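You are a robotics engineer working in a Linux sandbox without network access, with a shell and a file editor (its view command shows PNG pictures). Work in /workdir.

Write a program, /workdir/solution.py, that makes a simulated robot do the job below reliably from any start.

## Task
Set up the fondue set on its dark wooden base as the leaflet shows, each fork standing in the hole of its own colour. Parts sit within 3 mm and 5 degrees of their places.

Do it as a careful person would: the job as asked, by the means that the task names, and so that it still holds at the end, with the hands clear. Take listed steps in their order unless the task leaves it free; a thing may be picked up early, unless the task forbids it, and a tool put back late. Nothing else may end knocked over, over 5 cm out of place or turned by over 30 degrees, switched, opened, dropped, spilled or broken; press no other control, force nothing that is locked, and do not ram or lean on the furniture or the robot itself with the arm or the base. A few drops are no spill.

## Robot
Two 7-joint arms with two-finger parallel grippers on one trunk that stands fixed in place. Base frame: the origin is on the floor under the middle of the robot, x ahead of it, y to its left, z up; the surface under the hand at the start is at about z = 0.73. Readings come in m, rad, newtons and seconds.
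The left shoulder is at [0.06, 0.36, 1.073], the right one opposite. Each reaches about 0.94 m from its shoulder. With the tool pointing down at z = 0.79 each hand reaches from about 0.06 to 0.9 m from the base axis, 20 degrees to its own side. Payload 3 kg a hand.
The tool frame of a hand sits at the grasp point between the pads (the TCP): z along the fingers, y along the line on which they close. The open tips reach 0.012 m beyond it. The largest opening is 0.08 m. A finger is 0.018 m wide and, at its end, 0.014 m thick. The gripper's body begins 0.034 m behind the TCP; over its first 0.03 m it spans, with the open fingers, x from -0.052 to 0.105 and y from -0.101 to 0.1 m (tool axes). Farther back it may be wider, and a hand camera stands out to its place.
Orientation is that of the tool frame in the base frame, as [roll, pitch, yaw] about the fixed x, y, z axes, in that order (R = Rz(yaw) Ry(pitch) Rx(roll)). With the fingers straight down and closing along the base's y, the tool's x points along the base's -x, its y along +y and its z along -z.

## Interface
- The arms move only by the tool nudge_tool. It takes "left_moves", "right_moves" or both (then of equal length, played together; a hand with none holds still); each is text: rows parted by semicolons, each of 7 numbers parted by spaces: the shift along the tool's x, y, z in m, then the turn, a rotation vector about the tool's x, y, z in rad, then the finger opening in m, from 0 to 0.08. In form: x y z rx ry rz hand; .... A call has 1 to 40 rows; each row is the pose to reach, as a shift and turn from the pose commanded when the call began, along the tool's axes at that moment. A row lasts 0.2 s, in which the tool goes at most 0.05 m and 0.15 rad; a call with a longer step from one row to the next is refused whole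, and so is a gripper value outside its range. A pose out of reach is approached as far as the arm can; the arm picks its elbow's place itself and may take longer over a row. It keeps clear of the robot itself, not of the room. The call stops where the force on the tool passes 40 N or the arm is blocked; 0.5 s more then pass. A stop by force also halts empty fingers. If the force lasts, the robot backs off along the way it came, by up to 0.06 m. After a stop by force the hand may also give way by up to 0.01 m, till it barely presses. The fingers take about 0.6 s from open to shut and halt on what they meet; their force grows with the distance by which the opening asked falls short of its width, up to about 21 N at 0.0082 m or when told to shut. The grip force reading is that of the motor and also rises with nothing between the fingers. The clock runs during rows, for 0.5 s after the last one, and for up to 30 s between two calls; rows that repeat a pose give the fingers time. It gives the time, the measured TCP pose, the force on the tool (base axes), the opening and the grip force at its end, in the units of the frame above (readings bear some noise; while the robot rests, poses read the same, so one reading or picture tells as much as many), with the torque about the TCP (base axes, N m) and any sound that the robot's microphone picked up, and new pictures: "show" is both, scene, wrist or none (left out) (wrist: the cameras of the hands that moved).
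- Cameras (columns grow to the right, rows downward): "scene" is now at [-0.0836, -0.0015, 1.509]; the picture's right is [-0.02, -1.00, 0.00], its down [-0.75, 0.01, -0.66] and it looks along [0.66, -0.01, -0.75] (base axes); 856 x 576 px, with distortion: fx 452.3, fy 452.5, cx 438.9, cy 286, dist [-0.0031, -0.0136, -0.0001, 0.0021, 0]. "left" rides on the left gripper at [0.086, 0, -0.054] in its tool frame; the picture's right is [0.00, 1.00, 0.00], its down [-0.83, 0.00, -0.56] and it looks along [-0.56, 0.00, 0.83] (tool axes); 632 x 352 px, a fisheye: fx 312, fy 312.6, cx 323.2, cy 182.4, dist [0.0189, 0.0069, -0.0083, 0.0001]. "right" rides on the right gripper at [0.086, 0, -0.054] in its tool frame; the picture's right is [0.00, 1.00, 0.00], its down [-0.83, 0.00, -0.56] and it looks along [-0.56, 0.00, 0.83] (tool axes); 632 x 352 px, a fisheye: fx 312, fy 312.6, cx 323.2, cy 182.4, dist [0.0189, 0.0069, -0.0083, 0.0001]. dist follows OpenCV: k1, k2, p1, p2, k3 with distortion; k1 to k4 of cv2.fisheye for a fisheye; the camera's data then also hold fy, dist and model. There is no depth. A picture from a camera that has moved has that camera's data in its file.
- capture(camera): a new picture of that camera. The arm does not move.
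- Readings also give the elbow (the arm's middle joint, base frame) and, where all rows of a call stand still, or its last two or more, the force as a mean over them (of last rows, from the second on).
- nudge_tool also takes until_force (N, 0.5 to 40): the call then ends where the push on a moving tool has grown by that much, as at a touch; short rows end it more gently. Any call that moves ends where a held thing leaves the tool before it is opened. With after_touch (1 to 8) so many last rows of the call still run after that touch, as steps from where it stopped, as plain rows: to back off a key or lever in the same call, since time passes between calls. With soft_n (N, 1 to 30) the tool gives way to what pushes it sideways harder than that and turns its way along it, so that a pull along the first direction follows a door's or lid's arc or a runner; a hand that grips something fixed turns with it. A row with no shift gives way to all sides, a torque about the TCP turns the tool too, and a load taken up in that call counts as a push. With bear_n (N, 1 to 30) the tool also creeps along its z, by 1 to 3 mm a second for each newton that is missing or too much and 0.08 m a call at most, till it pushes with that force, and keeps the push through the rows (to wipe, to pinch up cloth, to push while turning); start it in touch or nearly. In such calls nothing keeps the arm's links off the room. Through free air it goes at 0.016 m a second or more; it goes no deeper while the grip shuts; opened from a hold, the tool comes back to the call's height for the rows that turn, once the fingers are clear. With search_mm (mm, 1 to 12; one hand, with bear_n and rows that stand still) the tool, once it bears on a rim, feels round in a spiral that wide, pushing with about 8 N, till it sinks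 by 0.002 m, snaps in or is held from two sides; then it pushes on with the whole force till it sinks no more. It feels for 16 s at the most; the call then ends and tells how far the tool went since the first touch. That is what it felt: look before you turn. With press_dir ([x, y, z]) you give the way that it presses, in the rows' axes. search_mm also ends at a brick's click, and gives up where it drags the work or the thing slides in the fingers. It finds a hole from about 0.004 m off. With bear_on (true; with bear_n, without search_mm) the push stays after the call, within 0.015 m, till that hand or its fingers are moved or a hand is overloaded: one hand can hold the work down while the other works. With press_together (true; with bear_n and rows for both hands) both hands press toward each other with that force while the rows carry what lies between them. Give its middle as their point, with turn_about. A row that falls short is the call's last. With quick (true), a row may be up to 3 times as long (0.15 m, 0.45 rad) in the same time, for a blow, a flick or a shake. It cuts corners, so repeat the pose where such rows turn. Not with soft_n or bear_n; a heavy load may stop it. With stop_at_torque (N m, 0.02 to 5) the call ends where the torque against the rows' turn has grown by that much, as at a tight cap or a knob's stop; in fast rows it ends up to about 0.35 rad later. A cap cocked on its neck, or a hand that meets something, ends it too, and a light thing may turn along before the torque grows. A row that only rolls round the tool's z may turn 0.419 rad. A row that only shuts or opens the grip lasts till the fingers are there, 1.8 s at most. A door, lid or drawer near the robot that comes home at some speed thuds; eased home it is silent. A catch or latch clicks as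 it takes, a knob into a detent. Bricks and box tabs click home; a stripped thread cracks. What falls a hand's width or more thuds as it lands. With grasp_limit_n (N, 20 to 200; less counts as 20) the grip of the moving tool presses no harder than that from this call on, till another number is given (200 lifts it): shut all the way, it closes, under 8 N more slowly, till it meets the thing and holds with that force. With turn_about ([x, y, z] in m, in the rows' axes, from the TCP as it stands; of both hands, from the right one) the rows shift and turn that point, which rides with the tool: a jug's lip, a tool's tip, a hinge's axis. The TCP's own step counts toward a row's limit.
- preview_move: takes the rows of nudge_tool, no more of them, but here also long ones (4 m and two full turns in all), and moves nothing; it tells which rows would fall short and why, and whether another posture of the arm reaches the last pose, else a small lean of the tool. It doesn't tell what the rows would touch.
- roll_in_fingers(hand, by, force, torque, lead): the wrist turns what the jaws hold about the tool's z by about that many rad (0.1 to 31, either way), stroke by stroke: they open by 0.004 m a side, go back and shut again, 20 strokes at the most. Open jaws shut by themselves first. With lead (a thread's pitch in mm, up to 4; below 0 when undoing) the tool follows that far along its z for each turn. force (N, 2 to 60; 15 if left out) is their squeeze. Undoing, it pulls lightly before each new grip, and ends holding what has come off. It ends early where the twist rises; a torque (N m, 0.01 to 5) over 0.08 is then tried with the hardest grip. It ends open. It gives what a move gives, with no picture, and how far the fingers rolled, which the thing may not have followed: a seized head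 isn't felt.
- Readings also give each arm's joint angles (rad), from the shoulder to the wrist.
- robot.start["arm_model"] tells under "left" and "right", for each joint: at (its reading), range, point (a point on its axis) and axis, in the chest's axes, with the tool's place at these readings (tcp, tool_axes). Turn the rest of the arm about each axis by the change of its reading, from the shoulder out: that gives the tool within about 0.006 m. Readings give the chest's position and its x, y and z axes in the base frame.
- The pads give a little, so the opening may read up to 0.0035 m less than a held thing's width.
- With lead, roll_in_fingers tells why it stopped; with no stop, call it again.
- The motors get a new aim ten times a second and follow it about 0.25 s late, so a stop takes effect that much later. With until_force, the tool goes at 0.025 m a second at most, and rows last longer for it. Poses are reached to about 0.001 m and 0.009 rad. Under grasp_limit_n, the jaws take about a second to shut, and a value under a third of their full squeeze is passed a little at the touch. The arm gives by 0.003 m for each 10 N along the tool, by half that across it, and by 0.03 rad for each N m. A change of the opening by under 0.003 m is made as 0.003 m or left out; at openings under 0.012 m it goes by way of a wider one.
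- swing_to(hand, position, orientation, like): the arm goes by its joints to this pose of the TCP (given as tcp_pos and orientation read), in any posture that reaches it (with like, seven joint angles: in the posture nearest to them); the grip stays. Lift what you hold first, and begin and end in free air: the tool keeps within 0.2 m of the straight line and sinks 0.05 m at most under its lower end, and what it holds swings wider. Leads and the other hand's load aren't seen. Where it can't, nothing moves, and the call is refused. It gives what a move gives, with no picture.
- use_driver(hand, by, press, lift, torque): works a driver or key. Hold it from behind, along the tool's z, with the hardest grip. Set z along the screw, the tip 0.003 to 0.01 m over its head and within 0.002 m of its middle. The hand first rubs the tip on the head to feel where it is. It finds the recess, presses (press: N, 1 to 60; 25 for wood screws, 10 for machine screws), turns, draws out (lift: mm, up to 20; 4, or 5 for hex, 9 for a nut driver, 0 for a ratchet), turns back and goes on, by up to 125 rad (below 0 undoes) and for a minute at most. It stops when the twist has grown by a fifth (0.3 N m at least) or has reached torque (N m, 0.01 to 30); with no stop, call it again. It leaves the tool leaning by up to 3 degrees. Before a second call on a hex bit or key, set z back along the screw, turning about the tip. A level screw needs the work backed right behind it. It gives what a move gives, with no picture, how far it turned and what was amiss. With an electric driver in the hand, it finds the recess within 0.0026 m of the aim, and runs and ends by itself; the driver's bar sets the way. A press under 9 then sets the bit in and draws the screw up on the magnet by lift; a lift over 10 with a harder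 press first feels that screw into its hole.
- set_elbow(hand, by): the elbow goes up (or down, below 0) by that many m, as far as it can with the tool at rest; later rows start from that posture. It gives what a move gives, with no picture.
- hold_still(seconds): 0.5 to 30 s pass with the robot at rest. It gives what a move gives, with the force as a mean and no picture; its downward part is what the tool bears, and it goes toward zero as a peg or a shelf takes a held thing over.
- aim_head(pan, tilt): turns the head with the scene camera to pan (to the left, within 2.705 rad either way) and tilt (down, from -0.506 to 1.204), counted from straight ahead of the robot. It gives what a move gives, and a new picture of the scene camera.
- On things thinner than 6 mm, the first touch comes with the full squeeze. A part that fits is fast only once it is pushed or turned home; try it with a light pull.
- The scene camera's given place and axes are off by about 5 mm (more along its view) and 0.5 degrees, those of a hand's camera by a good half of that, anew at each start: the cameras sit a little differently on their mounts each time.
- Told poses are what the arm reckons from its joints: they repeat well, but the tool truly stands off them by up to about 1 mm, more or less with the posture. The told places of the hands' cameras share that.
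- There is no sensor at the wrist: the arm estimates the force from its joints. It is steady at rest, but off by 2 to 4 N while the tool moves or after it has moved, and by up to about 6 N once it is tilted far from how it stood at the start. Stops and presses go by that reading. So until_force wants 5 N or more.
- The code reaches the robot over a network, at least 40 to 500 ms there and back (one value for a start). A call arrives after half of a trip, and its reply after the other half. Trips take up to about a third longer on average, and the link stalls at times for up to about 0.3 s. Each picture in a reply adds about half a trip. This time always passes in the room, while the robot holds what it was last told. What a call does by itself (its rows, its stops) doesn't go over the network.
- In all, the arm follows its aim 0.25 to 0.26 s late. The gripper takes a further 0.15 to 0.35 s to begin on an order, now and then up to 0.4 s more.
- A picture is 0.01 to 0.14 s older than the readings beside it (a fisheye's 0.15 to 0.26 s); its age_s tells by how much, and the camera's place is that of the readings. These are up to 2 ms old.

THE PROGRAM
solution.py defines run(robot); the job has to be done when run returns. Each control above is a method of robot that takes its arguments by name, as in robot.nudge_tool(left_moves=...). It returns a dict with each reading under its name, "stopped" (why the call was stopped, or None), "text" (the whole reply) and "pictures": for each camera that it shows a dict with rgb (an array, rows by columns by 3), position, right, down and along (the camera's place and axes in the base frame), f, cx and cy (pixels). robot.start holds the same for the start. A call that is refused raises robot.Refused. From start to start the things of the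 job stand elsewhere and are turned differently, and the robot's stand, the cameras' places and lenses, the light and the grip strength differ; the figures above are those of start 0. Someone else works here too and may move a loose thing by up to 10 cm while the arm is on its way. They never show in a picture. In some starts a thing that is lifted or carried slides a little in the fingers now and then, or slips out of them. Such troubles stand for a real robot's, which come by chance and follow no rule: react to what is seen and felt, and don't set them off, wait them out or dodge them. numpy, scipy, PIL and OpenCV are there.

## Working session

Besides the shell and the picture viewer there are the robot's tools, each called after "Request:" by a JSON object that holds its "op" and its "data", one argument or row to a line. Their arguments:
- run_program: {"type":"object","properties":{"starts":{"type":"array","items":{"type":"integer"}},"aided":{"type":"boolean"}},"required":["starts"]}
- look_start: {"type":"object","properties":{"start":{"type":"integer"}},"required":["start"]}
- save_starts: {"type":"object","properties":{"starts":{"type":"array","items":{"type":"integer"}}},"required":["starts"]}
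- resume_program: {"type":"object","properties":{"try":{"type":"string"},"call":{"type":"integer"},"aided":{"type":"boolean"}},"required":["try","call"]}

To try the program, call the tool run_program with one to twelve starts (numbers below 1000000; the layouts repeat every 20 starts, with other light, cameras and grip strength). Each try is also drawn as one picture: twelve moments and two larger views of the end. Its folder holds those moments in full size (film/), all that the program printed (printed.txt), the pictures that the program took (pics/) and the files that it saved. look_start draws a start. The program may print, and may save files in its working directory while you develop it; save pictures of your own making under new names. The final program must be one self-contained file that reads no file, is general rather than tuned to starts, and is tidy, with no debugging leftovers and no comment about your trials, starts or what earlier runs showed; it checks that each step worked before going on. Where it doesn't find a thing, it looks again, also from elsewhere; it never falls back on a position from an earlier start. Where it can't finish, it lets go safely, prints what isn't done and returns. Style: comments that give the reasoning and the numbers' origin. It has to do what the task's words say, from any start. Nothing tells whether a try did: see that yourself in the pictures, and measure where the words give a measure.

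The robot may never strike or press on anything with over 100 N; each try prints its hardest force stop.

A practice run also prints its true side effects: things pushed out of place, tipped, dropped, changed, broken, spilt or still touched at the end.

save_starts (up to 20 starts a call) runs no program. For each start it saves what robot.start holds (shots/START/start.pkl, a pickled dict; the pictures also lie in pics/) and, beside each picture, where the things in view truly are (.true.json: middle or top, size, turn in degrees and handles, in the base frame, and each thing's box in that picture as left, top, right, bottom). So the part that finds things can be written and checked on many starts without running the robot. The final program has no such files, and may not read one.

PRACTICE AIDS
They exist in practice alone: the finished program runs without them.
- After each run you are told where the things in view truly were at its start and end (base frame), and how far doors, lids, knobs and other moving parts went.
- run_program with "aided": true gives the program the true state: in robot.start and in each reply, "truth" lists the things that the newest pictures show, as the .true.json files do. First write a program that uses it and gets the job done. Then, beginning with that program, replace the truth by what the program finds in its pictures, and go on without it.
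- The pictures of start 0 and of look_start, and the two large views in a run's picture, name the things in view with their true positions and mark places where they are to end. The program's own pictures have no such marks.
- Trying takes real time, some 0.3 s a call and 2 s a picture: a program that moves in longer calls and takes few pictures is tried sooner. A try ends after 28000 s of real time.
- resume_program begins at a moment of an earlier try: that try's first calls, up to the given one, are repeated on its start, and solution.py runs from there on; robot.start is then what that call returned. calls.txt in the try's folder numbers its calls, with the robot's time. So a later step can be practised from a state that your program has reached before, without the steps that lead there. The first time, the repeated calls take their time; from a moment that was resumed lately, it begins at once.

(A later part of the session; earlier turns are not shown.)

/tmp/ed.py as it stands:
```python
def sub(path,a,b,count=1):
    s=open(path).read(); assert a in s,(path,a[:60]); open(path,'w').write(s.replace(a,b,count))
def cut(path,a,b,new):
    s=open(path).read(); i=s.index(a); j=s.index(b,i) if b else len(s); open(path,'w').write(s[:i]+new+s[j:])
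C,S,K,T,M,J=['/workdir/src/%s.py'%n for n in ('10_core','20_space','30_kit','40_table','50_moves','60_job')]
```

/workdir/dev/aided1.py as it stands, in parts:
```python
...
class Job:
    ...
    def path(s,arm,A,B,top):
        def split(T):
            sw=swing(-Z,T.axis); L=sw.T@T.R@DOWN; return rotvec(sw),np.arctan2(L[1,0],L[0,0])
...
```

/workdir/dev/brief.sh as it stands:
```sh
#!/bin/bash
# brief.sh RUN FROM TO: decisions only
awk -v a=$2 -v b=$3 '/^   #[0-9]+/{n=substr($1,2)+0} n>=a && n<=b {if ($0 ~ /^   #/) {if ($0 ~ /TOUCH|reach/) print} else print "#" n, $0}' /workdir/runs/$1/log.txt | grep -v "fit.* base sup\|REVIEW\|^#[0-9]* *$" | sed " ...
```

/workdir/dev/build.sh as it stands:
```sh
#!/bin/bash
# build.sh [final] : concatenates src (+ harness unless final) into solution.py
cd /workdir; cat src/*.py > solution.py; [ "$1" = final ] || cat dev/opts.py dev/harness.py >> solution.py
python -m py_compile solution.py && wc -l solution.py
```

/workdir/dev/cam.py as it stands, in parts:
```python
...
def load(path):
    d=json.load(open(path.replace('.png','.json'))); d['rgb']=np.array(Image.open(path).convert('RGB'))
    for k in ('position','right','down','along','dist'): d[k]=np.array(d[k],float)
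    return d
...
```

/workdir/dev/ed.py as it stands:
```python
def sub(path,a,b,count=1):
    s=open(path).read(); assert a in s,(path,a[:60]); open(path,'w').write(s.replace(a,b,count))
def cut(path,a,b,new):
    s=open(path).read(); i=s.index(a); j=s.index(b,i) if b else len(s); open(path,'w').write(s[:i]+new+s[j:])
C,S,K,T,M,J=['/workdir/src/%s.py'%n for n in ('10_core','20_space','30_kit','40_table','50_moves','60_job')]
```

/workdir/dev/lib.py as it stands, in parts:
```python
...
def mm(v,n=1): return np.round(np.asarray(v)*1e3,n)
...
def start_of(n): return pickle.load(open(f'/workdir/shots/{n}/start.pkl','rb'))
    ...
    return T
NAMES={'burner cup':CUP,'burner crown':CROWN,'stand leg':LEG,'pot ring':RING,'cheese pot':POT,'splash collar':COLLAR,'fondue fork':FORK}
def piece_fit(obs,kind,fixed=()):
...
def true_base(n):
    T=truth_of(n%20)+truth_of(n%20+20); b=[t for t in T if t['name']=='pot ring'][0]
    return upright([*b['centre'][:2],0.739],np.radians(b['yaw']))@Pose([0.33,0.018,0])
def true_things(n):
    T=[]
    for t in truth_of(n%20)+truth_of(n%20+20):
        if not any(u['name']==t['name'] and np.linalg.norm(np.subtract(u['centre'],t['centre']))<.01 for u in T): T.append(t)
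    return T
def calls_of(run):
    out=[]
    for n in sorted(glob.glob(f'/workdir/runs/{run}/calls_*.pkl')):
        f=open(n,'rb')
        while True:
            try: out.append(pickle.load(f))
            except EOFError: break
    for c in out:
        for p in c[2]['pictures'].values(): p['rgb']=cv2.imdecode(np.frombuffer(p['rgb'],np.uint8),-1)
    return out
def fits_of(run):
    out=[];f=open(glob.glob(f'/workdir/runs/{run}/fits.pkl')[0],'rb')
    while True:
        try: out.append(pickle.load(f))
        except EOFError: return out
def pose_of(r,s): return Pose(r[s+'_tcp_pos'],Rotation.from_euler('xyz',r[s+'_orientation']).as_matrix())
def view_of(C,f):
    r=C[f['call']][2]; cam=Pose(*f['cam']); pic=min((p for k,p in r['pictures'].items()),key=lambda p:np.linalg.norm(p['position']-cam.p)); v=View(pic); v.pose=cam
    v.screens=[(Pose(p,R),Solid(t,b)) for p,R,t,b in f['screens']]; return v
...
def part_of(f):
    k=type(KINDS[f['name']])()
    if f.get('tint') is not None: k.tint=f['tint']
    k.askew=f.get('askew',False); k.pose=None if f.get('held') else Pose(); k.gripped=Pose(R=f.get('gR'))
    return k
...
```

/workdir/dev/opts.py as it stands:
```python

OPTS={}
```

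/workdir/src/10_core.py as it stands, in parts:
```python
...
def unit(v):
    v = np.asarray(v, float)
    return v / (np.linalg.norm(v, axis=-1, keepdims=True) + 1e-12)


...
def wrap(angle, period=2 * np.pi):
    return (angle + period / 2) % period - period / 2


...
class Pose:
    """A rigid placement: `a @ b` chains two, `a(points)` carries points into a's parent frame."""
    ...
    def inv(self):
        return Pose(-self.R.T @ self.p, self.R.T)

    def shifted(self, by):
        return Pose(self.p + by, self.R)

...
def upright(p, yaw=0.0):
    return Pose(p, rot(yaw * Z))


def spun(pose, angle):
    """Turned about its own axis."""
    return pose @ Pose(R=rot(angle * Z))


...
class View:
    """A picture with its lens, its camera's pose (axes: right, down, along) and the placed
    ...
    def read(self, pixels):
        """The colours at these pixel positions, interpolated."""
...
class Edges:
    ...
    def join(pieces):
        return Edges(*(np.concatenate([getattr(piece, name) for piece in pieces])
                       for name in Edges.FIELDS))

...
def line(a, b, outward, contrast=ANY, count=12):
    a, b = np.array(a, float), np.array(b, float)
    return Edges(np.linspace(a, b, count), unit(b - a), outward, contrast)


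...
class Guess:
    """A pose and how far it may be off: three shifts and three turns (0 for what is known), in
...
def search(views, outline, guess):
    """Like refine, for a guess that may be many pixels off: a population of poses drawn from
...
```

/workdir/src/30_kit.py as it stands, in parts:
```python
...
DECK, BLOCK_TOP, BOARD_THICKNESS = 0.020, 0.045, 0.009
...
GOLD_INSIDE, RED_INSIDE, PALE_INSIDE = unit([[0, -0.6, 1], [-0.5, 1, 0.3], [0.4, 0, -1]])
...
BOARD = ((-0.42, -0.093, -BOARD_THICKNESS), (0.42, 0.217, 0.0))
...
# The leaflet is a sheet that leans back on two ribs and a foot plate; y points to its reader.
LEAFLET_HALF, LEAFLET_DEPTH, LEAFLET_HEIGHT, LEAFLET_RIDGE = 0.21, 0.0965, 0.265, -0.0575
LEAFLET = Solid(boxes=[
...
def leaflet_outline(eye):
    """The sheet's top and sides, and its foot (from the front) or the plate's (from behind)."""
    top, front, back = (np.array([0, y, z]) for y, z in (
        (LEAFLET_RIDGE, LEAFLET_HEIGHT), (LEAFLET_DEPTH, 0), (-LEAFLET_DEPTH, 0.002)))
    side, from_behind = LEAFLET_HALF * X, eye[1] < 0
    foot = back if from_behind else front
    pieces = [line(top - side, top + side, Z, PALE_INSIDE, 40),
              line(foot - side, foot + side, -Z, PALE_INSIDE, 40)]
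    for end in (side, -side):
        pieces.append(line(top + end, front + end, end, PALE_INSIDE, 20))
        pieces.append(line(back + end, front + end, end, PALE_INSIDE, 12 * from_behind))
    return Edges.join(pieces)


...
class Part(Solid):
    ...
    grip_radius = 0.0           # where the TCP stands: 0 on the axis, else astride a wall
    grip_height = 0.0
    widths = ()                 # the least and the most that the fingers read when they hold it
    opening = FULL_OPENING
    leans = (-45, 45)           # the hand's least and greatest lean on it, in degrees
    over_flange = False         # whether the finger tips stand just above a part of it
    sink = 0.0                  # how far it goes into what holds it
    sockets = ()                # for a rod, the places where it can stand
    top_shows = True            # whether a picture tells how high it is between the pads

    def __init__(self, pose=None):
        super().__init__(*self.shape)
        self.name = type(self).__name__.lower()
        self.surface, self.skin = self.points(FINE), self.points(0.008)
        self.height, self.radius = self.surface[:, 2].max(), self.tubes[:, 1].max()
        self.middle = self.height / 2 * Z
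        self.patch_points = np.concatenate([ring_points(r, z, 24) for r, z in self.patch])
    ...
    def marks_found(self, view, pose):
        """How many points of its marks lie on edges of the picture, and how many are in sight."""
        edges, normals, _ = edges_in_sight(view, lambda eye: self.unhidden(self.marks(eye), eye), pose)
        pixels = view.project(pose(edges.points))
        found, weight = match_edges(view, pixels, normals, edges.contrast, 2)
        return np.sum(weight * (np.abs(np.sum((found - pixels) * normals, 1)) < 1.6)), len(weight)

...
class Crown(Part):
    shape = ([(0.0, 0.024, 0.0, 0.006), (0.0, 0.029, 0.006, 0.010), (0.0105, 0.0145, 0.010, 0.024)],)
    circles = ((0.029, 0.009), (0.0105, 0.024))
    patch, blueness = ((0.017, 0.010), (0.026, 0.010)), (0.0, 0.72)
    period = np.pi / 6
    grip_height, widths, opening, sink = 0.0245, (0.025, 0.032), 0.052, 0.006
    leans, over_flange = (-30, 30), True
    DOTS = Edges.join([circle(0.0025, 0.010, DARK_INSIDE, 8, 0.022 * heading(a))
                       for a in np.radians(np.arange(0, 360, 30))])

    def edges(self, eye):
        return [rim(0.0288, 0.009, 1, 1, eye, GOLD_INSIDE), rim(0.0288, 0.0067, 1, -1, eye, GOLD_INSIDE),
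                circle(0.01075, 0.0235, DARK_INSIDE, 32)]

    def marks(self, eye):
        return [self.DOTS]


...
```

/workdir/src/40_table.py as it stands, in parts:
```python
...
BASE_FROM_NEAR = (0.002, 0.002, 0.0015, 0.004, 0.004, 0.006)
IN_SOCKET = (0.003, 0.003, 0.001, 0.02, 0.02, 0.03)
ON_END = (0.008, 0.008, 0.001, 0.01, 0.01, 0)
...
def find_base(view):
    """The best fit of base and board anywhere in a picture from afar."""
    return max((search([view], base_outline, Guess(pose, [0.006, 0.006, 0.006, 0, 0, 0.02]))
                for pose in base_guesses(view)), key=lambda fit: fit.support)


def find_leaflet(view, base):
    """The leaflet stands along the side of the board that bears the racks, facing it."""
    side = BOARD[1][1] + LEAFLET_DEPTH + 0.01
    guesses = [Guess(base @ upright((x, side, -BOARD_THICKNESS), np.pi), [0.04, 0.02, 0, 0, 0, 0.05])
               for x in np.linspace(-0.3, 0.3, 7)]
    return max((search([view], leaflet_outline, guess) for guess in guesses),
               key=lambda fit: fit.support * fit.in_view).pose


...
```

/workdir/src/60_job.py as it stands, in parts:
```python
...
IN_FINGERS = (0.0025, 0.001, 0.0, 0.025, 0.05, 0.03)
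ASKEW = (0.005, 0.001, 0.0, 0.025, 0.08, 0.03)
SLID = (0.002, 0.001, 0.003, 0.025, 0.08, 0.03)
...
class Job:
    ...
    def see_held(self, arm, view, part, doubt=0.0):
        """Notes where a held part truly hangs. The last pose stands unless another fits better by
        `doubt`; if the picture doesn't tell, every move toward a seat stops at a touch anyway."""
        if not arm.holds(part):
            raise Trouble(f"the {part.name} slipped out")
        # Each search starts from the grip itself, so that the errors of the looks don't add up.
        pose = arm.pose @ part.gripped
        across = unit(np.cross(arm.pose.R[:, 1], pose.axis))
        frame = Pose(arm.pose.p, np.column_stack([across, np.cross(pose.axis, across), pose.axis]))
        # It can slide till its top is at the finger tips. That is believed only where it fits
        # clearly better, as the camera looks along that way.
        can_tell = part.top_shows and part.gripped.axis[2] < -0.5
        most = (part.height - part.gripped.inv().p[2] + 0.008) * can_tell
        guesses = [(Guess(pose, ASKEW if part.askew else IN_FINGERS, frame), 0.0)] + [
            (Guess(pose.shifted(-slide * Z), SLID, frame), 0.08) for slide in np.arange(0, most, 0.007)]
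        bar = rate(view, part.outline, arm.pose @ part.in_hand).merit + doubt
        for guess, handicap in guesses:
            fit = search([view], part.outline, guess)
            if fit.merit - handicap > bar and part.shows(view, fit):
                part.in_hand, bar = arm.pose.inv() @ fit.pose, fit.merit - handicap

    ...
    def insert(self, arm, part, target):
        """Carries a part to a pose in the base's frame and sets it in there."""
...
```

```bash
cd /workdir; ls shots | wc -l; cat > dev/t_leaf.py <<'EOF'
exec(open('/workdir/dev/lib.py').read())
import os
def first_scene(run):
    f=open(f'/workdir/runs/{run}/calls_00.pkl','rb'); out=None; truth=[]
    for i in range(9):
        c=pickle.load(f)
        if c[0]=='capture' and 'scene' in c[2]['pictures']:
            p=c[2]['pictures']['scene']; p['rgb']=cv2.imdecode(np.frombuffer(p['rgb'],np.uint8),-1); return p
def cases():
    if os.path.exists('/tmp/leaf.pkl'): out=pickle.load(open('/tmp/leaf.pkl','rb'))
    else: out={}
    for r in sorted(os.listdir('/workdir/runs')):
        if r not in out and os.path.exists(f'/workdir/runs/{r}/calls_00.pkl'):
            try: p=first_scene(r)
            except Exception: p=None
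            if p is not None: b=find_base(View(p)).pose; out[r]=(int(r.split('start')[1]),p,(b.p,b.R))
    for n in sorted(map(int,os.listdir('/workdir/shots'))):
        if n not in out: p=start_of(n)['pictures']['scene']; b=find_base(View(p)).pose; out[n]=(n,p,(b.p,b.R))
    pickle.dump(out,open('/tmp/leaf.pkl','wb')); return out
def true_leaf(n):
    t=[t for t in true_things(n) if t['name']=='fondue leaflet']
    return true_base(n).inv()(np.array(t[0]['centre'])) if t else None
if __name__=='__main__':
  for k,(n,p,b) in cases().items():
    v=View(p); base=Pose(*b); t=true_leaf(n); line_=[]
    for sg in ([0.04,0.02,0,0,0,0.05],[0.04,0.02,0.006,0.01,0.01,0.03]):
        side=BOARD[1][1]+LEAFLET_DEPTH+0.01
        F=sorted((search([v],leaflet_outline,Guess(base@upright((x,side,-BOARD_THICKNESS),np.pi),sg)) for x in np.linspace(-0.3,0.3,7)),key=lambda f:-f.support*f.in_view)
        o=[f for f in F if np.linalg.norm(f.pose.p-F[0].pose.p)>.02]; L=base.inv()@F[0].pose
        line_.append('%s sup %.2f next %.2f'%(mm(L.p-(t*[1,1,0] if t is not None else 0),0),F[0].support*F[0].in_view,o[0].support*o[0].in_view if o else 0))
    print(k,mm(t[:2],0) if t is not None else None,' | '.join(line_),flush=True)
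EOF
timeout 570 python dev/t_leaf.py
```

```text
40
018_start106 [-200.  327.] [-0. -3. -9.] sup 0.41 next 0.30 | [ 1.  2. -6.] sup 0.51 next 0.41
018_start110 [-200.  327.] [-1. -1. -9.] sup 0.43 next 0.36 | [-0.  3. -4.] sup 0.70 next 0.53
018_start112 None [-225.  325.   -9.] sup 0.46 next 0.33 | [-225.  332.   -4.] sup 0.74 next 0.47
019_start115 [-200.  327.] [ 2. -7. -9.] sup 0.40 next 0.34 | [ 3.  1. -4.] sup 0.68 next 0.48
019_start116 [-200.  327.] [-1. -6. -9.] sup 0.44 next 0.33 | [-1. -0. -7.] sup 0.69 next 0.51
020_start105 None [-199.  325.   -9.] sup 0.44 next 0.30 | [-199.  330.   -5.] sup 0.62 next 0.46
024_start107 [-200.  327.] [ 2. -5. -9.] sup 0.41 next 0.34 | [ 3.  3. -3.] sup 0.57 next 0.48
024_start109 [-200.  327.] [ 2. -5. -9.] sup 0.39 next 0.36 | [ 3.  3. -4.] sup 0.63 next 0.53
025_start204 [-200.  327.] [-2.  4. -9.] sup 0.68 next 0.30 | [ 1. -5. -5.] sup 0.64 next 0.52
025_start211 [-200.  327.] [81. -2. -9.] sup 0.40 next 0.32 | [ 1.  2. -3.] sup 0.63 next 0.53
025_start213 [-200.  327.] [ 2. -8. -9.] sup 0.40 next 0.32 | [ 2.  2. -2.] sup 0.69 next 0.58
025_start214 [-200.  327.] [ 2. -8. -9.] sup 0.39 next 0.32 | [ 3.  2. -3.] sup 0.69 next 0.53
025_start217 [-200.  327.] [-1. -6. -9.] sup 0.48 next 0.36 | [ 0.  2. -3.] sup 0.71 next 0.45
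025_start218 [-200.  327.] [ 1.  1. -9.] sup 0.72 next 0.54 | [ 1.  2. -7.] sup 0.71 next 0.54
0 None [-202.  320.   -9.] sup 0.47 next 0.25 | [-200.  328.   -5.] sup 0.73 next 0.46
1 [-200.  327.] [ 1. -7. -9.] sup 0.43 next 0.32 | [ 2.  3. -4.] sup 0.70 next 0.52
2 [-214.  329.] [-2. -2. -9.] sup 0.47 next 0.28 | [-1.  2. -6.] sup 0.71 next 0.43
3 None [-261.  335.   -9.] sup 0.54 next 0.43 | [-261.  337.   -6.] sup 0.53 next 0.43
4 [-200.  327.] [ 1.  5. -9.] sup 0.58 next 0.34 | [  0.  10. -14.] sup 0.59 next 0.34
5 None [-202.  322.   -9.] sup 0.46 next 0.29 | [-201.  328.   -6.] sup 0.70 next 0.47
6 [-200.  327.] [-2. -3. -9.] sup 0.50 next 0.20 | [-1.  3. -4.] sup 0.69 next 0.45
7 [-200.  327.] [ 1. -7. -9.] sup 0.47 next 0.36 | [ 3.  2. -3.] sup 0.75 next 0.56
8 [-200.  327.] [-1.  3. -9.] sup 0.66 next 0.44 | [-1.  6. -7.] sup 0.68 next 0.51
9 [-200.  327.] [ 0. -3. -9.] sup 0.39 next 0.29 | [3. 3. 1.] sup 0.74 next 0.41
10 [-200.  327.] [ 2. -3. -9.] sup 0.46 next 0.28 | [ 3.  3. -5.] sup 0.71 next 0.47
11 [-200.  327.] [-3. -8. -9.] sup 0.49 next 0.34 | [-1.  0. -4.] sup 0.78 next 0.56
12 None [-229.  328.   -9.] sup 0.36 next 0.30 | [-228.  331.   -3.] sup 0.73 next 0.46
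13 [-200.  327.] [-0. -1. -9.] sup 0.67 next 0.22 | [ 0.  2. -7.] sup 0.75 next 0.44
14 [-200.  327.] [ 1. -5. -9.] sup 0.41 next 0.32 | [ 1.  3. -5.] sup 0.71 next 0.51
15 [-200.  327.] [-2. -3. -9.] sup 0.59 next 0.30 | [-2. -0. -9.] sup 0.73 next 0.47
16 [-200.  327.] [-2. -3. -9.] sup 0.50 next 0.32 | [-2. -0. -6.] sup 0.74 next 0.46
17 [-200.  327.] [ 1. -5. -9.] sup 0.51 next 0.31 | [ 2.  3. -4.] sup 0.78 next 0.57
18 [-200.  327.] [ 2. -3. -9.] sup 0.41 next 0.27 | [ 2.  4. -4.] sup 0.74 next 0.45
19 [-200.  327.] [ 3.  1. -9.] sup 0.72 next 0.50 | [ 3.  2. -7.] sup 0.73 next 0.47
20 None [-200.  321.   -9.] sup 0.45 next 0.29 | [-200.  329.   -4.] sup 0.69 next 0.49
21 [-200.  327.] [ 2. -5. -9.] sup 0.43 next 0.19 | [ 3.  3. -4.] sup 0.72 next 0.54
22 [-214.  329.] [-1. -3. -9.] sup 0.45 next 0.33 | [ 0.  4. -5.] sup 0.69 next 0.50
23 None [-263.  331.   -9.] sup 0.44 next 0.33 | [-262.  334.   -6.] sup 0.62 next 0.46
24 [-200.  327.] [-1.  2. -9.] sup 0.58 next 0.19 | [ 0. -4. -1.] sup 0.60 next 0.18
25 None [-198.  321.   -9.] sup 0.41 next 0.30 | [-197.  329.   -3.] sup 0.70 next 0.49
26 [-200.  327.] [-1. -8. -9.] sup 0.44 next 0.29 | [ 0.  2. -2.] sup 0.60 next 0.43
27 [-200.  327.] [ 1. -7. -9.] sup 0.48 next 0.32 | [ 2.  1. -4.] sup 0.70 next 0.50
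28 [-200.  327.] [ 1. -1. -9.] sup 0.46 next 0.35 | [ 2.  3. -3.] sup 0.77 next 0.42
29 [-200.  327.] [ 3. -2. -9.] sup 0.45 next 0.33 | [ 3.  3. -4.] sup 0.70 next 0.48
30 [-200.  327.] [ 1. -7. -9.] sup 0.47 next 0.34 | [ 2.  2. -4.] sup 0.71 next 0.47
31 [-200.  327.] [ 3. -6. -9.] sup 0.46 next 0.43 | [ 3.  1. -5.] sup 0.69 next 0.54
32 None [-226.  325.   -9.] sup 0.36 next 0.28 | [-226.  333.   -3.] sup 0.66 next 0.43
33 [-200.  327.] [ 0. -4. -9.] sup 0.44 next 0.32 | [ 0.  2. -5.] sup 0.71 next 0.44
34 [-200.  327.] [ 2. -4. -9.] sup 0.46 next 0.28 | [ 2.  2. -5.] sup 0.79 next 0.50
35 [-200.  327.] [-0. -1. -9.] sup 0.56 next 0.34 | [-0.  2. -7.] sup 0.70 next 0.47
36 [-200.  327.] [-2.  0. -9.] sup 0.59 next 0.34 | [-1.  2. -7.] sup 0.69 next 0.47
37 [-200.  327.] [-2. -5. -9.] sup 0.51 next 0.42 | [ 1.  0. -4.] sup 0.78 next 0.47
38 [-200.  327.] [-2. -3. -9.] sup 0.46 next 0.26 | [-1.  2. -6.] sup 0.74 next 0.46
39 [-200.  327.] [ 1. -6. -9.] sup 0.41 next 0.29 | [ 3.  4. -2.] sup 0.69 next 0.46
```

```bash
cd /workdir; cat > /tmp/e1.py <<'EOF'
import sys; sys.path.insert(0,'dev')
from ed import *
sub(K,"0.21, 0.0965, 0.265, -0.0575","0.21, 0.0965, 0.268, -0.0575")
sub(K,"Z, PALE_INSIDE, 40),\n              line(foot - side, foot + side, -Z, PALE_INSIDE, 40)]","Z, PALE_INSIDE, 24),\n              line(foot - side, foot + side, -Z, PALE_INSIDE, 24)]")
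sub(K,"PALE_INSIDE, 12 * from_behind","PALE_INSIDE, 20 * from_behind")
sub(T,"""    guesses = [Guess(base @ upright((x, side, -BOARD_THICKNESS), np.pi), [0.04, 0.02, 0, 0, 0, 0.05])
               for x in np.linspace(-0.3, 0.3, 7)]
""","""    guesses = [Guess(base @ upright((x, side, -BOARD_THICKNESS), np.pi), BESIDE_BOARD)
               for x in np.linspace(-0.35, 0.35, 15)]
""")
sub(T,"IN_SOCKET = ","BESIDE_BOARD = (0.025, 0.015, 0.006, 0.01, 0.01, 0.03)\nIN_SOCKET = ")
sub('/workdir/dev/t_leaf.py',"for sg in ([0.04,0.02,0,0,0,0.05],[0.04,0.02,0.006,0.01,0.01,0.03]):","for sg in (BESIDE_BOARD,):")
sub('/workdir/dev/t_leaf.py',"np.linspace(-0.3,0.3,7)","np.linspace(-0.35,0.35,15)")
EOF
python /tmp/e1.py; timeout 570 python dev/t_leaf.py | awk '{printf "%s; ", $0; if (NR%2==0) print ""}' | sed 's/  */ /g'
```

```text
018_start106 [-200. 327.] [ 0. 1. -7.] sup 0.48 next 0.28; 018_start110 [-200. 327.] [-0. 1. -5.] sup 0.66 next 0.42; 
018_start112 None [-225. 331. -4.] sup 0.70 next 0.37; 019_start115 [-200. 327.] [ 2. 0. -5.] sup 0.63 next 0.38; 
019_start116 [-200. 327.] [-1. -1. -8.] sup 0.66 next 0.39; 020_start105 None [-199. 330. -6.] sup 0.57 next 0.33; 
024_start107 [-200. 327.] [ 3. 2. -4.] sup 0.55 next 0.35; 024_start109 [-200. 327.] [ 3. 2. -4.] sup 0.61 next 0.40; 
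025_start204 [-200. 327.] [ 1. 19. -20.] sup 0.70 next 0.68; 025_start211 [-200. 327.] [ 1. 1. -4.] sup 0.59 next 0.44; 
025_start213 [-200. 327.] [ 2. 1. -3.] sup 0.64 next 0.35; 025_start214 [-200. 327.] [ 2. 1. -4.] sup 0.66 next 0.38; 
025_start217 [-200. 327.] [-0. 1. -6.] sup 0.64 next 0.35; 025_start218 [-200. 327.] [ 0. 2. -8.] sup 0.66 next 0.36; 
0 None [-201. 327. -6.] sup 0.68 next 0.33; 1 [-200. 327.] [ 2. 2. -5.] sup 0.65 next 0.38; 
2 [-214. 329.] [-2. 1. -7.] sup 0.69 next 0.33; 3 None [-261. 336. -7.] sup 0.53 next 0.29; 
4 [-200. 327.] [-1. -2. -3.] sup 0.53 next 0.31; 5 None [-202. 327. -9.] sup 0.64 next 0.35; 
6 [-200. 327.] [-1. 1. -7.] sup 0.65 next 0.32; 7 [-200. 327.] [ 2. 1. -4.] sup 0.70 next 0.37; 
8 [-200. 327.] [-1. 5. -7.] sup 0.65 next 0.36; 9 [-200. 327.] [ 2. 2. -1.] sup 0.71 next 0.30; 
10 [-200. 327.] [ 3. 2. -5.] sup 0.70 next 0.35; 11 [-200. 327.] [-2. -1. -7.] sup 0.74 next 0.43; 
12 None [-228. 330. -4.] sup 0.70 next 0.35; 13 [-200. 327.] [-0. 2. -7.] sup 0.72 next 0.32; 
14 [-200. 327.] [ 1. 2. -5.] sup 0.68 next 0.35; 15 [-200. 327.] [ -2. -1. -10.] sup 0.70 next 0.34; 
16 [-200. 327.] [-2. -1. -7.] sup 0.70 next 0.37; 17 [-200. 327.] [ 1. 2. -5.] sup 0.74 next 0.35; 
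18 [-200. 327.] [ 2. 3. -5.] sup 0.71 next 0.39; 19 [-200. 327.] [ 3. 2. -8.] sup 0.69 next 0.34; 
20 None [-200. 328. -5.] sup 0.64 next 0.37; 21 [-200. 327.] [ 2. 2. -6.] sup 0.67 next 0.39; 
22 [-214. 329.] [-0. 3. -6.] sup 0.64 next 0.37; 23 None [-262. 336. -6.] sup 0.59 next 0.33; 
24 [-200. 327.] [-0. -3. -3.] sup 0.66 next 0.23; 25 None [-197. 329. -3.] sup 0.66 next 0.36; 
26 [-200. 327.] [-0. 1. -5.] sup 0.56 next 0.31; 27 [-200. 327.] [ 1. 1. -5.] sup 0.66 next 0.38; 
28 [-200. 327.] [ 1. 2. -5.] sup 0.75 next 0.36; 29 [-200. 327.] [ 3. 2. -4.] sup 0.68 next 0.32; 
30 [-200. 327.] [ 2. 0. -6.] sup 0.68 next 0.37; 31 [-200. 327.] [ 3. 1. -5.] sup 0.67 next 0.43; 
32 None [-226. 332. -4.] sup 0.64 next 0.32; 33 [-200. 327.] [ 0. 1. -6.] sup 0.68 next 0.37; 
34 [-200. 327.] [ 2. 1. -6.] sup 0.76 next 0.36; 35 [-200. 327.] [-0. 1. -7.] sup 0.68 next 0.36; 
36 [-200. 327.] [-2. 1. -7.] sup 0.66 next 0.36; 37 [-200. 327.] [-1. -1. -7.] sup 0.75 next 0.37; 
38 [-200. 327.] [-1. 1. -7.] sup 0.71 next 0.31; 39 [-200. 327.] [ 2. 4. -2.] sup 0.65 next 0.36; 
```

```bash
cd /workdir; cat > /tmp/e1.py <<'EOF'
import sys; sys.path.insert(0,'dev')
from ed import *
sub(T,"(0.025, 0.015, 0.006, 0.01, 0.01, 0.03)","(0.025, 0.015, 0.004, 0.01, 0.01, 0.03)")
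sub(T,"key=lambda fit: fit.support * fit.in_view).pose","key=lambda fit: fit.merit * fit.in_view).pose")
sub(K,"""    top_shows = True            # whether""","""    spins = (0.0,)              # the turns that it may make as the pads shut on it
    top_shows = True            # whether""")
sub(K,"""    leans, over_flange = (-30, 30), True
""","""    leans, over_flange = (-30, 30), True
    spins = np.radians(np.arange(-15, 15, 5))
""")
sub(J,"""        guesses = [(Guess(pose, ASKEW if part.askew else IN_FINGERS, frame), 0.0)] + [
            (Guess(pose.shifted(-slide * Z), SLID, frame), 0.08) for slide in np.arange(0, most, 0.007)]
""","""        guesses = [(Guess(spun(pose, turn), ASKEW if part.askew else IN_FINGERS, frame), 0.0)
                   for turn in part.spins]
        guesses += [(Guess(pose.shifted(-slide * Z), SLID, frame), 0.08) for slide in np.arange(0, most, 0.007)]
""")
EOF
python /tmp/e1.py; cat > /tmp/t.py <<'EOF'
exec(open('/workdir/dev/lib.py').read())
import re
for run in sys.argv[1:]:
  C=calls_of(run); F=fits_of(run); log=open(f'/workdir/runs/{run}/log.txt').read()
  for i,f in enumerate(F):
    if f['name']=='crown' and f['held']:
        v=view_of(C,f); k=part_of(f); pose=Pose(*f['guess']); tool=pose_of(C[f['call']][2],list(C[f['call']][2]['pictures'])[0])
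        across = unit(np.cross(tool.R[:, 1], pose.axis)); frame = Pose(tool.p, np.column_stack([across, np.cross(pose.axis, across), pose.axis]))
        fits=[search([v],k.outline,Guess(spun(pose,t),IN_FINGERS,frame)) for t in k.spins]; b=max(fits,key=lambda f:f.merit)
        ty=float(re.search(r'fit\[%d\].*yaw (\S+)\n'%i,log).group(1)); a,n=k.marks_found(v,b.pose)
        print(run[-3:],f['call'],'merits',np.round([x.merit for x in fits],2),'err',round(np.degrees(wrap(b.pose.yaw-np.radians(ty),k.period)),1),'old',round(np.degrees(wrap(Pose(*f['pose']).yaw-np.radians(ty),k.period)),1),'marks %.2f'%(a/n))
EOF
python /tmp/t.py 025_start218 025_start213 025_start214 025_start217 025_start204| awk 'NR%2==1'
```

```text
218 39 merits [0.78 0.84 0.85 0.49 0.46 0.48] err 1.8 old 8.5 marks 0.97
218 42 merits [0.8  0.92 0.9  0.49 0.51 0.52] err 0.3 old 9.7 marks 1.00
218 51 merits [0.69 0.94 0.9  0.55 0.51 0.53] err -0.0 old 4.7 marks 1.00
218 53 merits [0.49 0.81 0.87 0.74 0.49 0.49] err -0.1 old 4.0 marks 1.00
218 62 merits [0.75 0.8  0.8  0.42 0.42 0.4 ] err -0.4 old 9.4 marks 1.00
218 64 merits [0.83 0.9  0.85 0.47 0.51 0.51] err 0.5 old 10.0 marks 1.00
218 66 merits [0.77 0.88 0.86 0.49 0.47 0.52] err 0.2 old 10.0 marks 1.00
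218 75 merits [0.82 0.89 0.83 0.53 0.51 0.55] err -0.2 old 9.9 marks 1.00
218 77 merits [0.84 0.85 0.78 0.48 0.47 0.52] err -0.0 old 9.9 marks 1.00
218 86 merits [0.77 0.91 0.84 0.48 0.51 0.52] err 0.3 old 10.0 marks 1.00
218 88 merits [0.8  0.89 0.82 0.5  0.54 0.52] err 0.2 old 9.9 marks 1.00
218 97 merits [0.8  0.88 0.84 0.51 0.52 0.47] err 0.0 old 9.9 marks 1.00
218 99 merits [0.78 0.84 0.84 0.49 0.52 0.52] err 1.6 old 9.9 marks 0.97
218 108 merits [0.83 0.91 0.9  0.52 0.49 0.5 ] err -0.6 old 9.2 marks 1.00
218 110 merits [0.81 0.81 0.78 0.47 0.47 0.51] err -0.7 old 9.2 marks 1.00
218 119 merits [0.44 0.76 0.8  0.64 0.44 0.43] err 1.3 old 5.9 marks 0.97
218 121 merits [0.41 0.79 0.82 0.66 0.41 0.4 ] err 1.0 old 5.9 marks 1.00
213 35 merits [0.33 0.43 0.55 0.57 0.53 0.37] err -0.4 old -0.7 marks 0.93
213 37 merits [0.39 0.37 0.5  0.66 0.57 0.44] err -0.6 old -0.7 marks 1.00
214 38 merits [0.48 0.51 0.76 0.88 0.76 0.52] err 0.5 old 0.7 marks 0.95
214 40 merits [0.48 0.54 0.8  0.88 0.7  0.5 ] err 0.1 old 0.3 marks 0.95
214 49 merits [0.49 0.47 0.73 0.87 0.74 0.48] err -0.1 old -0.2 marks 1.00
214 51 merits [0.42 0.42 0.7  0.82 0.66 0.41] err 0.2 old 0.3 marks 1.00
217 58 merits [0.47 0.49 0.79 0.88 0.83 0.59] err 0.3 old -0.6 marks 0.95
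217 60 merits [0.43 0.46 0.82 0.91 0.85 0.64] err 0.3 old -0.6 marks 0.97
204 65 merits [0.25 0.4  0.7  0.73 0.71 0.37] err 0.6 old 0.3 marks 0.97
204 67 merits [0.35 0.47 0.81 0.86 0.82 0.43] err 0.4 old 0.3 marks 0.97
```

```bash
cd /workdir; cat > dev/final.py <<'EOF'
# final.py RUN... : true final offsets (mm, base frame) from the last truth of each aided run
exec(open('/workdir/dev/lib.py').read())
for run in sys.argv[1:]:
    last={}; 
    for n in sorted(glob.glob(f'/workdir/runs/{run}/calls_*.pkl')):
        f=open(n,'rb')
        while True:
            try: c=pickle.load(f)
            except EOFError: break
            for t in c[2].get('truth') or []: last[t['name']]=t
    b=last['fondue base']; print(run,b['centre'],b['yaw'],' '.join('%s %s t%.0f'%(k.split()[1],mm(np.subtract(last[k]['centre'],b['centre'])[:2]),last[k]['tilt']) for k in ('burner cup','burner crown','pot ring','cheese pot','splash collar')))
EOF
python dev/final.py 025_start213 025_start214 025_start217 025_start204; dev/brief.sh 025_start213 75 125 150 | grep -v "plan\|GRASP"
```

```text
025_start213 [0.677, -0.05, 0.761] 90.0 cup [0. 0.] t0 crown [0. 0.] t0 ring [-1.  0.] t0 pot [-2.  1.] t0 collar [-1.  0.] t0
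025_start214 [0.727, -0.1, 0.761] 90.0 cup [1. 1.] t0 crown [1. 1.] t0 ring [0. 0.] t0 pot [0. 1.] t0 collar [1. 1.] t0
025_start217 [0.677, -0.1, 0.761] 90.0 cup [0. 0.] t0 crown [0. 0.] t0 ring [-1.  0.] t0 pot [-1.  0.] t0 collar [-1.  1.] t0
025_start204 [0.573, 0.05, 0.761] -90.0 cup [ 0. -1.] t0 crown [ 1. -1.] t0 ring [-1.  1.] t0 pot [-1. -1.] t0 collar [-1. -1.] t0
#75 fit[64] leg sup 0.54 view 0.64 p [617.5 -50. 763.9] tilt 0.1 yaw 90.1 kept tcp [ 0.4 -0.8 60.5] best 0.52 [-0.4 -0.2 0.5] |  [-0.4 -0. -0.6] tilt 
 #76 t270 R rows 14 {uf6} -> p [619.7 -49. 811. ] F [ 1. -0.5 5.5] w 15.0 TOUCH e34/-2 
#79 fit[67] leg sup 0.85 view 1.00 p [617.5 -50.3 751.1] tilt 0.2 yaw 89.9 |  [-0.6 -0.3 0.6] tilt 0.0 yaw 90.0
#79 => leg off [-0.2 0.2 -0.2] tilt 0.2 yaw -0.0 misfit 0.12
#79 CARRY ring
#81 fit[68] ring sup 0.88 view 0.93 p [ 694.5 -380.6 746.2] tilt 0.2 yaw -30.1 marks 0.94/60 |  [-0.4 -0.6 -0.3] tilt 0.0 yaw 90.0
#84 fit[69] ring sup 0.84 view 0.61 p [ 694.8 -377.7 786. ] tilt 0.4 yaw -35.6 held tcp [44.4 38. 8.9] marks 0.85/40 |  [-0.2 -0.7 -0.5] tilt 0.0 yaw 
#84 INSERT ring
#85 fit[70] ring sup 0.66 view 0.61 p [675.8 -51.4 868.5] tilt 0.4 yaw 89.7 kept tcp [44.4 38. 8.9] marks 0.90/40 |  [ 0.8 -0.4 0. ] tilt 1.0 yaw -150
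#86 fit[72] ring sup 0.64 view 0.61 p [677.8 -49.9 847.7] tilt 0.1 yaw 90.1 kept tcp [44.4 38. 8.9] marks 0.93/40 |  [ 0.8 0.1 -0.8] tilt 0.0 yaw -150
#87 fit[74] ring sup 0.60 view 0.61 p [676.2 -50. 842. ] tilt 0.1 yaw 90.1 kept tcp [44.4 38. 8.9] marks 0.90/40 |  [ 0.2 0. -0.5] tilt 0.0 yaw -150.0
 #88 t303 R rows 15 {uf6} -> p [639.5 -5.3 837.2] F [ 0.1 -1. 1.7] w 22.0 TOUCH e41/-4 
#91 fit[77] ring sup 0.66 view 0.97 p [676.1 -50.2 829. ] tilt 1.0 yaw 89.6 marks 0.82/57 |  [ 0.1 -0.3 0.5] tilt 0.0 yaw -150.0
#91 => ring off [-0.1 0.9 0.4] tilt 1.0 yaw -0.4 misfit 0.33
#91 CARRY pot
#93 fit[78] pot sup 0.69 view 0.93 p [714.9 304.2 740.2] tilt 0.5 yaw 54.2 marks 0.89/38 |  [0.1 1. 0.7] tilt 0.0 yaw 54.0
#96 fit[79] pot sup 0.81 view 0.50 p [720.6 308.2 774.3] tilt 2.4 yaw 57.9 held tcp [56.3 45. 65.5] marks 0.97/38 |  [1. 0.6 0.8] tilt 2.0 yaw 58.0
#96 INSERT pot
#97 fit[80] pot sup 0.63 view 0.50 p [676.6 -50.5 870.5] tilt 0.4 yaw 90.0 kept tcp [56.3 45. 65.5] marks 0.50/38 |  [0.7 0.7 2. ] tilt 0.0 yaw 90.0
#98 fit[82] pot sup 0.65 view 0.50 p [676.3 -48.4 848. ] tilt 0.3 yaw 90.0 kept tcp [56.3 45. 65.5] marks 0.64/38 |  [1.3 0.8 1.5] tilt 0.0 yaw 90.0
#99 fit[84] pot sup 0.63 view 0.50 p [676.3 -48.1 842.4] tilt 0.3 yaw 90.0 kept tcp [56.3 45. 65.5] marks 0.54/38 |  [1.3 1.1 1.9] tilt 0.0 yaw 90.0
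 #100 t345 L rows 13 {uf6} -> p [631.3 7.7 897.6] F [ 1.1 0.5 -3.6] w 4.0 TOUCH e12/0 
#103 fit[87] pot sup 0.80 view 0.93 p [675.2 -48.7 832.3] tilt 0.4 yaw 90.2 marks 1.00/38 |  [0.5 0.2 0.8] tilt 0.0 yaw 90.0
#103 => pot off [0.2 1.3 0.2] tilt 0.4 yaw -0.1 misfit 0.44
#103 CARRY collar
#108 fit[89] collar sup 0.84 view 0.97 p [ 537. -299.8 740. ] tilt 0.3 yaw -0.7 |  [-0.1 0.1 1. ] tilt 0.0 yaw 90.0
#111 fit[90] collar sup 0.74 view 0.71 p [ 537. -300.5 776.4] tilt 0.3 yaw -1.0 held tcp [ 0.4 -41.2 23.4] best 0.74 [ 0. -0. -0.] |  [-0. -0.5 1.4] t
#111 INSERT collar
#112 fit[91] collar sup 0.74 view 0.71 p [677.5 -50.4 939.1] tilt 0.1 yaw 22.5 held tcp [ 0.3 -41.2 23.4] best 0.75 [-0. 0.1 -0.1] |  [-0.5 -0.3 1.1] 
#113 fit[93] collar sup 0.74 view 0.71 p [676.8 -49.8 919.8] tilt 0.1 yaw 22.5 kept tcp [ 0.3 -41.2 23.4] best 0.76 [-0. -0. -0.] |  [-0.2 -0.7 0.8] t
#114 fit[95] collar sup 0.72 view 0.71 p [675.4 -49.8 913.6] tilt 0.1 yaw 22.5 kept tcp [ 0.3 -41.2 23.4] best 0.76 [-0. -0.1 -0. ] |  [-0.6 -0.7 0.6]
#115 fit[97] collar sup 0.73 view 0.71 p [676.5 -49.8 915. ] tilt 0.1 yaw 22.5 kept tcp [ 0.3 -41.2 23.4] best 0.76 [-0. -0.1 -0. ] |  [-0.5 0.2 1. ] 
 #116 t395 R rows 13 {uf6} -> p [693. -87.5 927.5] F [-1.1 -0.7 3.2] w 4.3 TOUCH e24/-1 
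#119 fit[100] collar sup 0.78 view 0.97 p [676.5 -50.1 903.9] tilt 0.3 yaw 22.4 |  [ 0.4 -0.1 0.9] tilt 0.0 yaw 113.0
#119 => collar off [0.2 0.7 0.2] tilt 0.3 yaw -67.5 misfit 0.26
#119 CARRY fork
#121 fit[101] sup 1.00 view 0.73 p [524.5 302.9 739. ] tilt 0.0 yaw 89.9 marks 1.00/52 |  [-0.5 -0.1 0. ] tilt 0.0 yaw 90.0
#122 fit[102] sup 0.99 view 0.77 p [524.3 302.5 739. ] tilt 0.1 yaw 89.9 marks 1.00/52 |  [-0.8 -0.3 0. ] tilt 0.0 yaw 90.0
#125 fit[103] sup 0.93 view 1.00 p [524.8 302.8 804.2] tilt 0.4 yaw 90.0 held tcp [ -0. -0.3 175. ] marks 0.96/52 |  [ 0.2 -0.1 0.2] tilt 0.0 yaw 90.0
#125 INSERT fork
```

```bash
cd /workdir; dev/build.sh
```

```text
2584 solution.py
```

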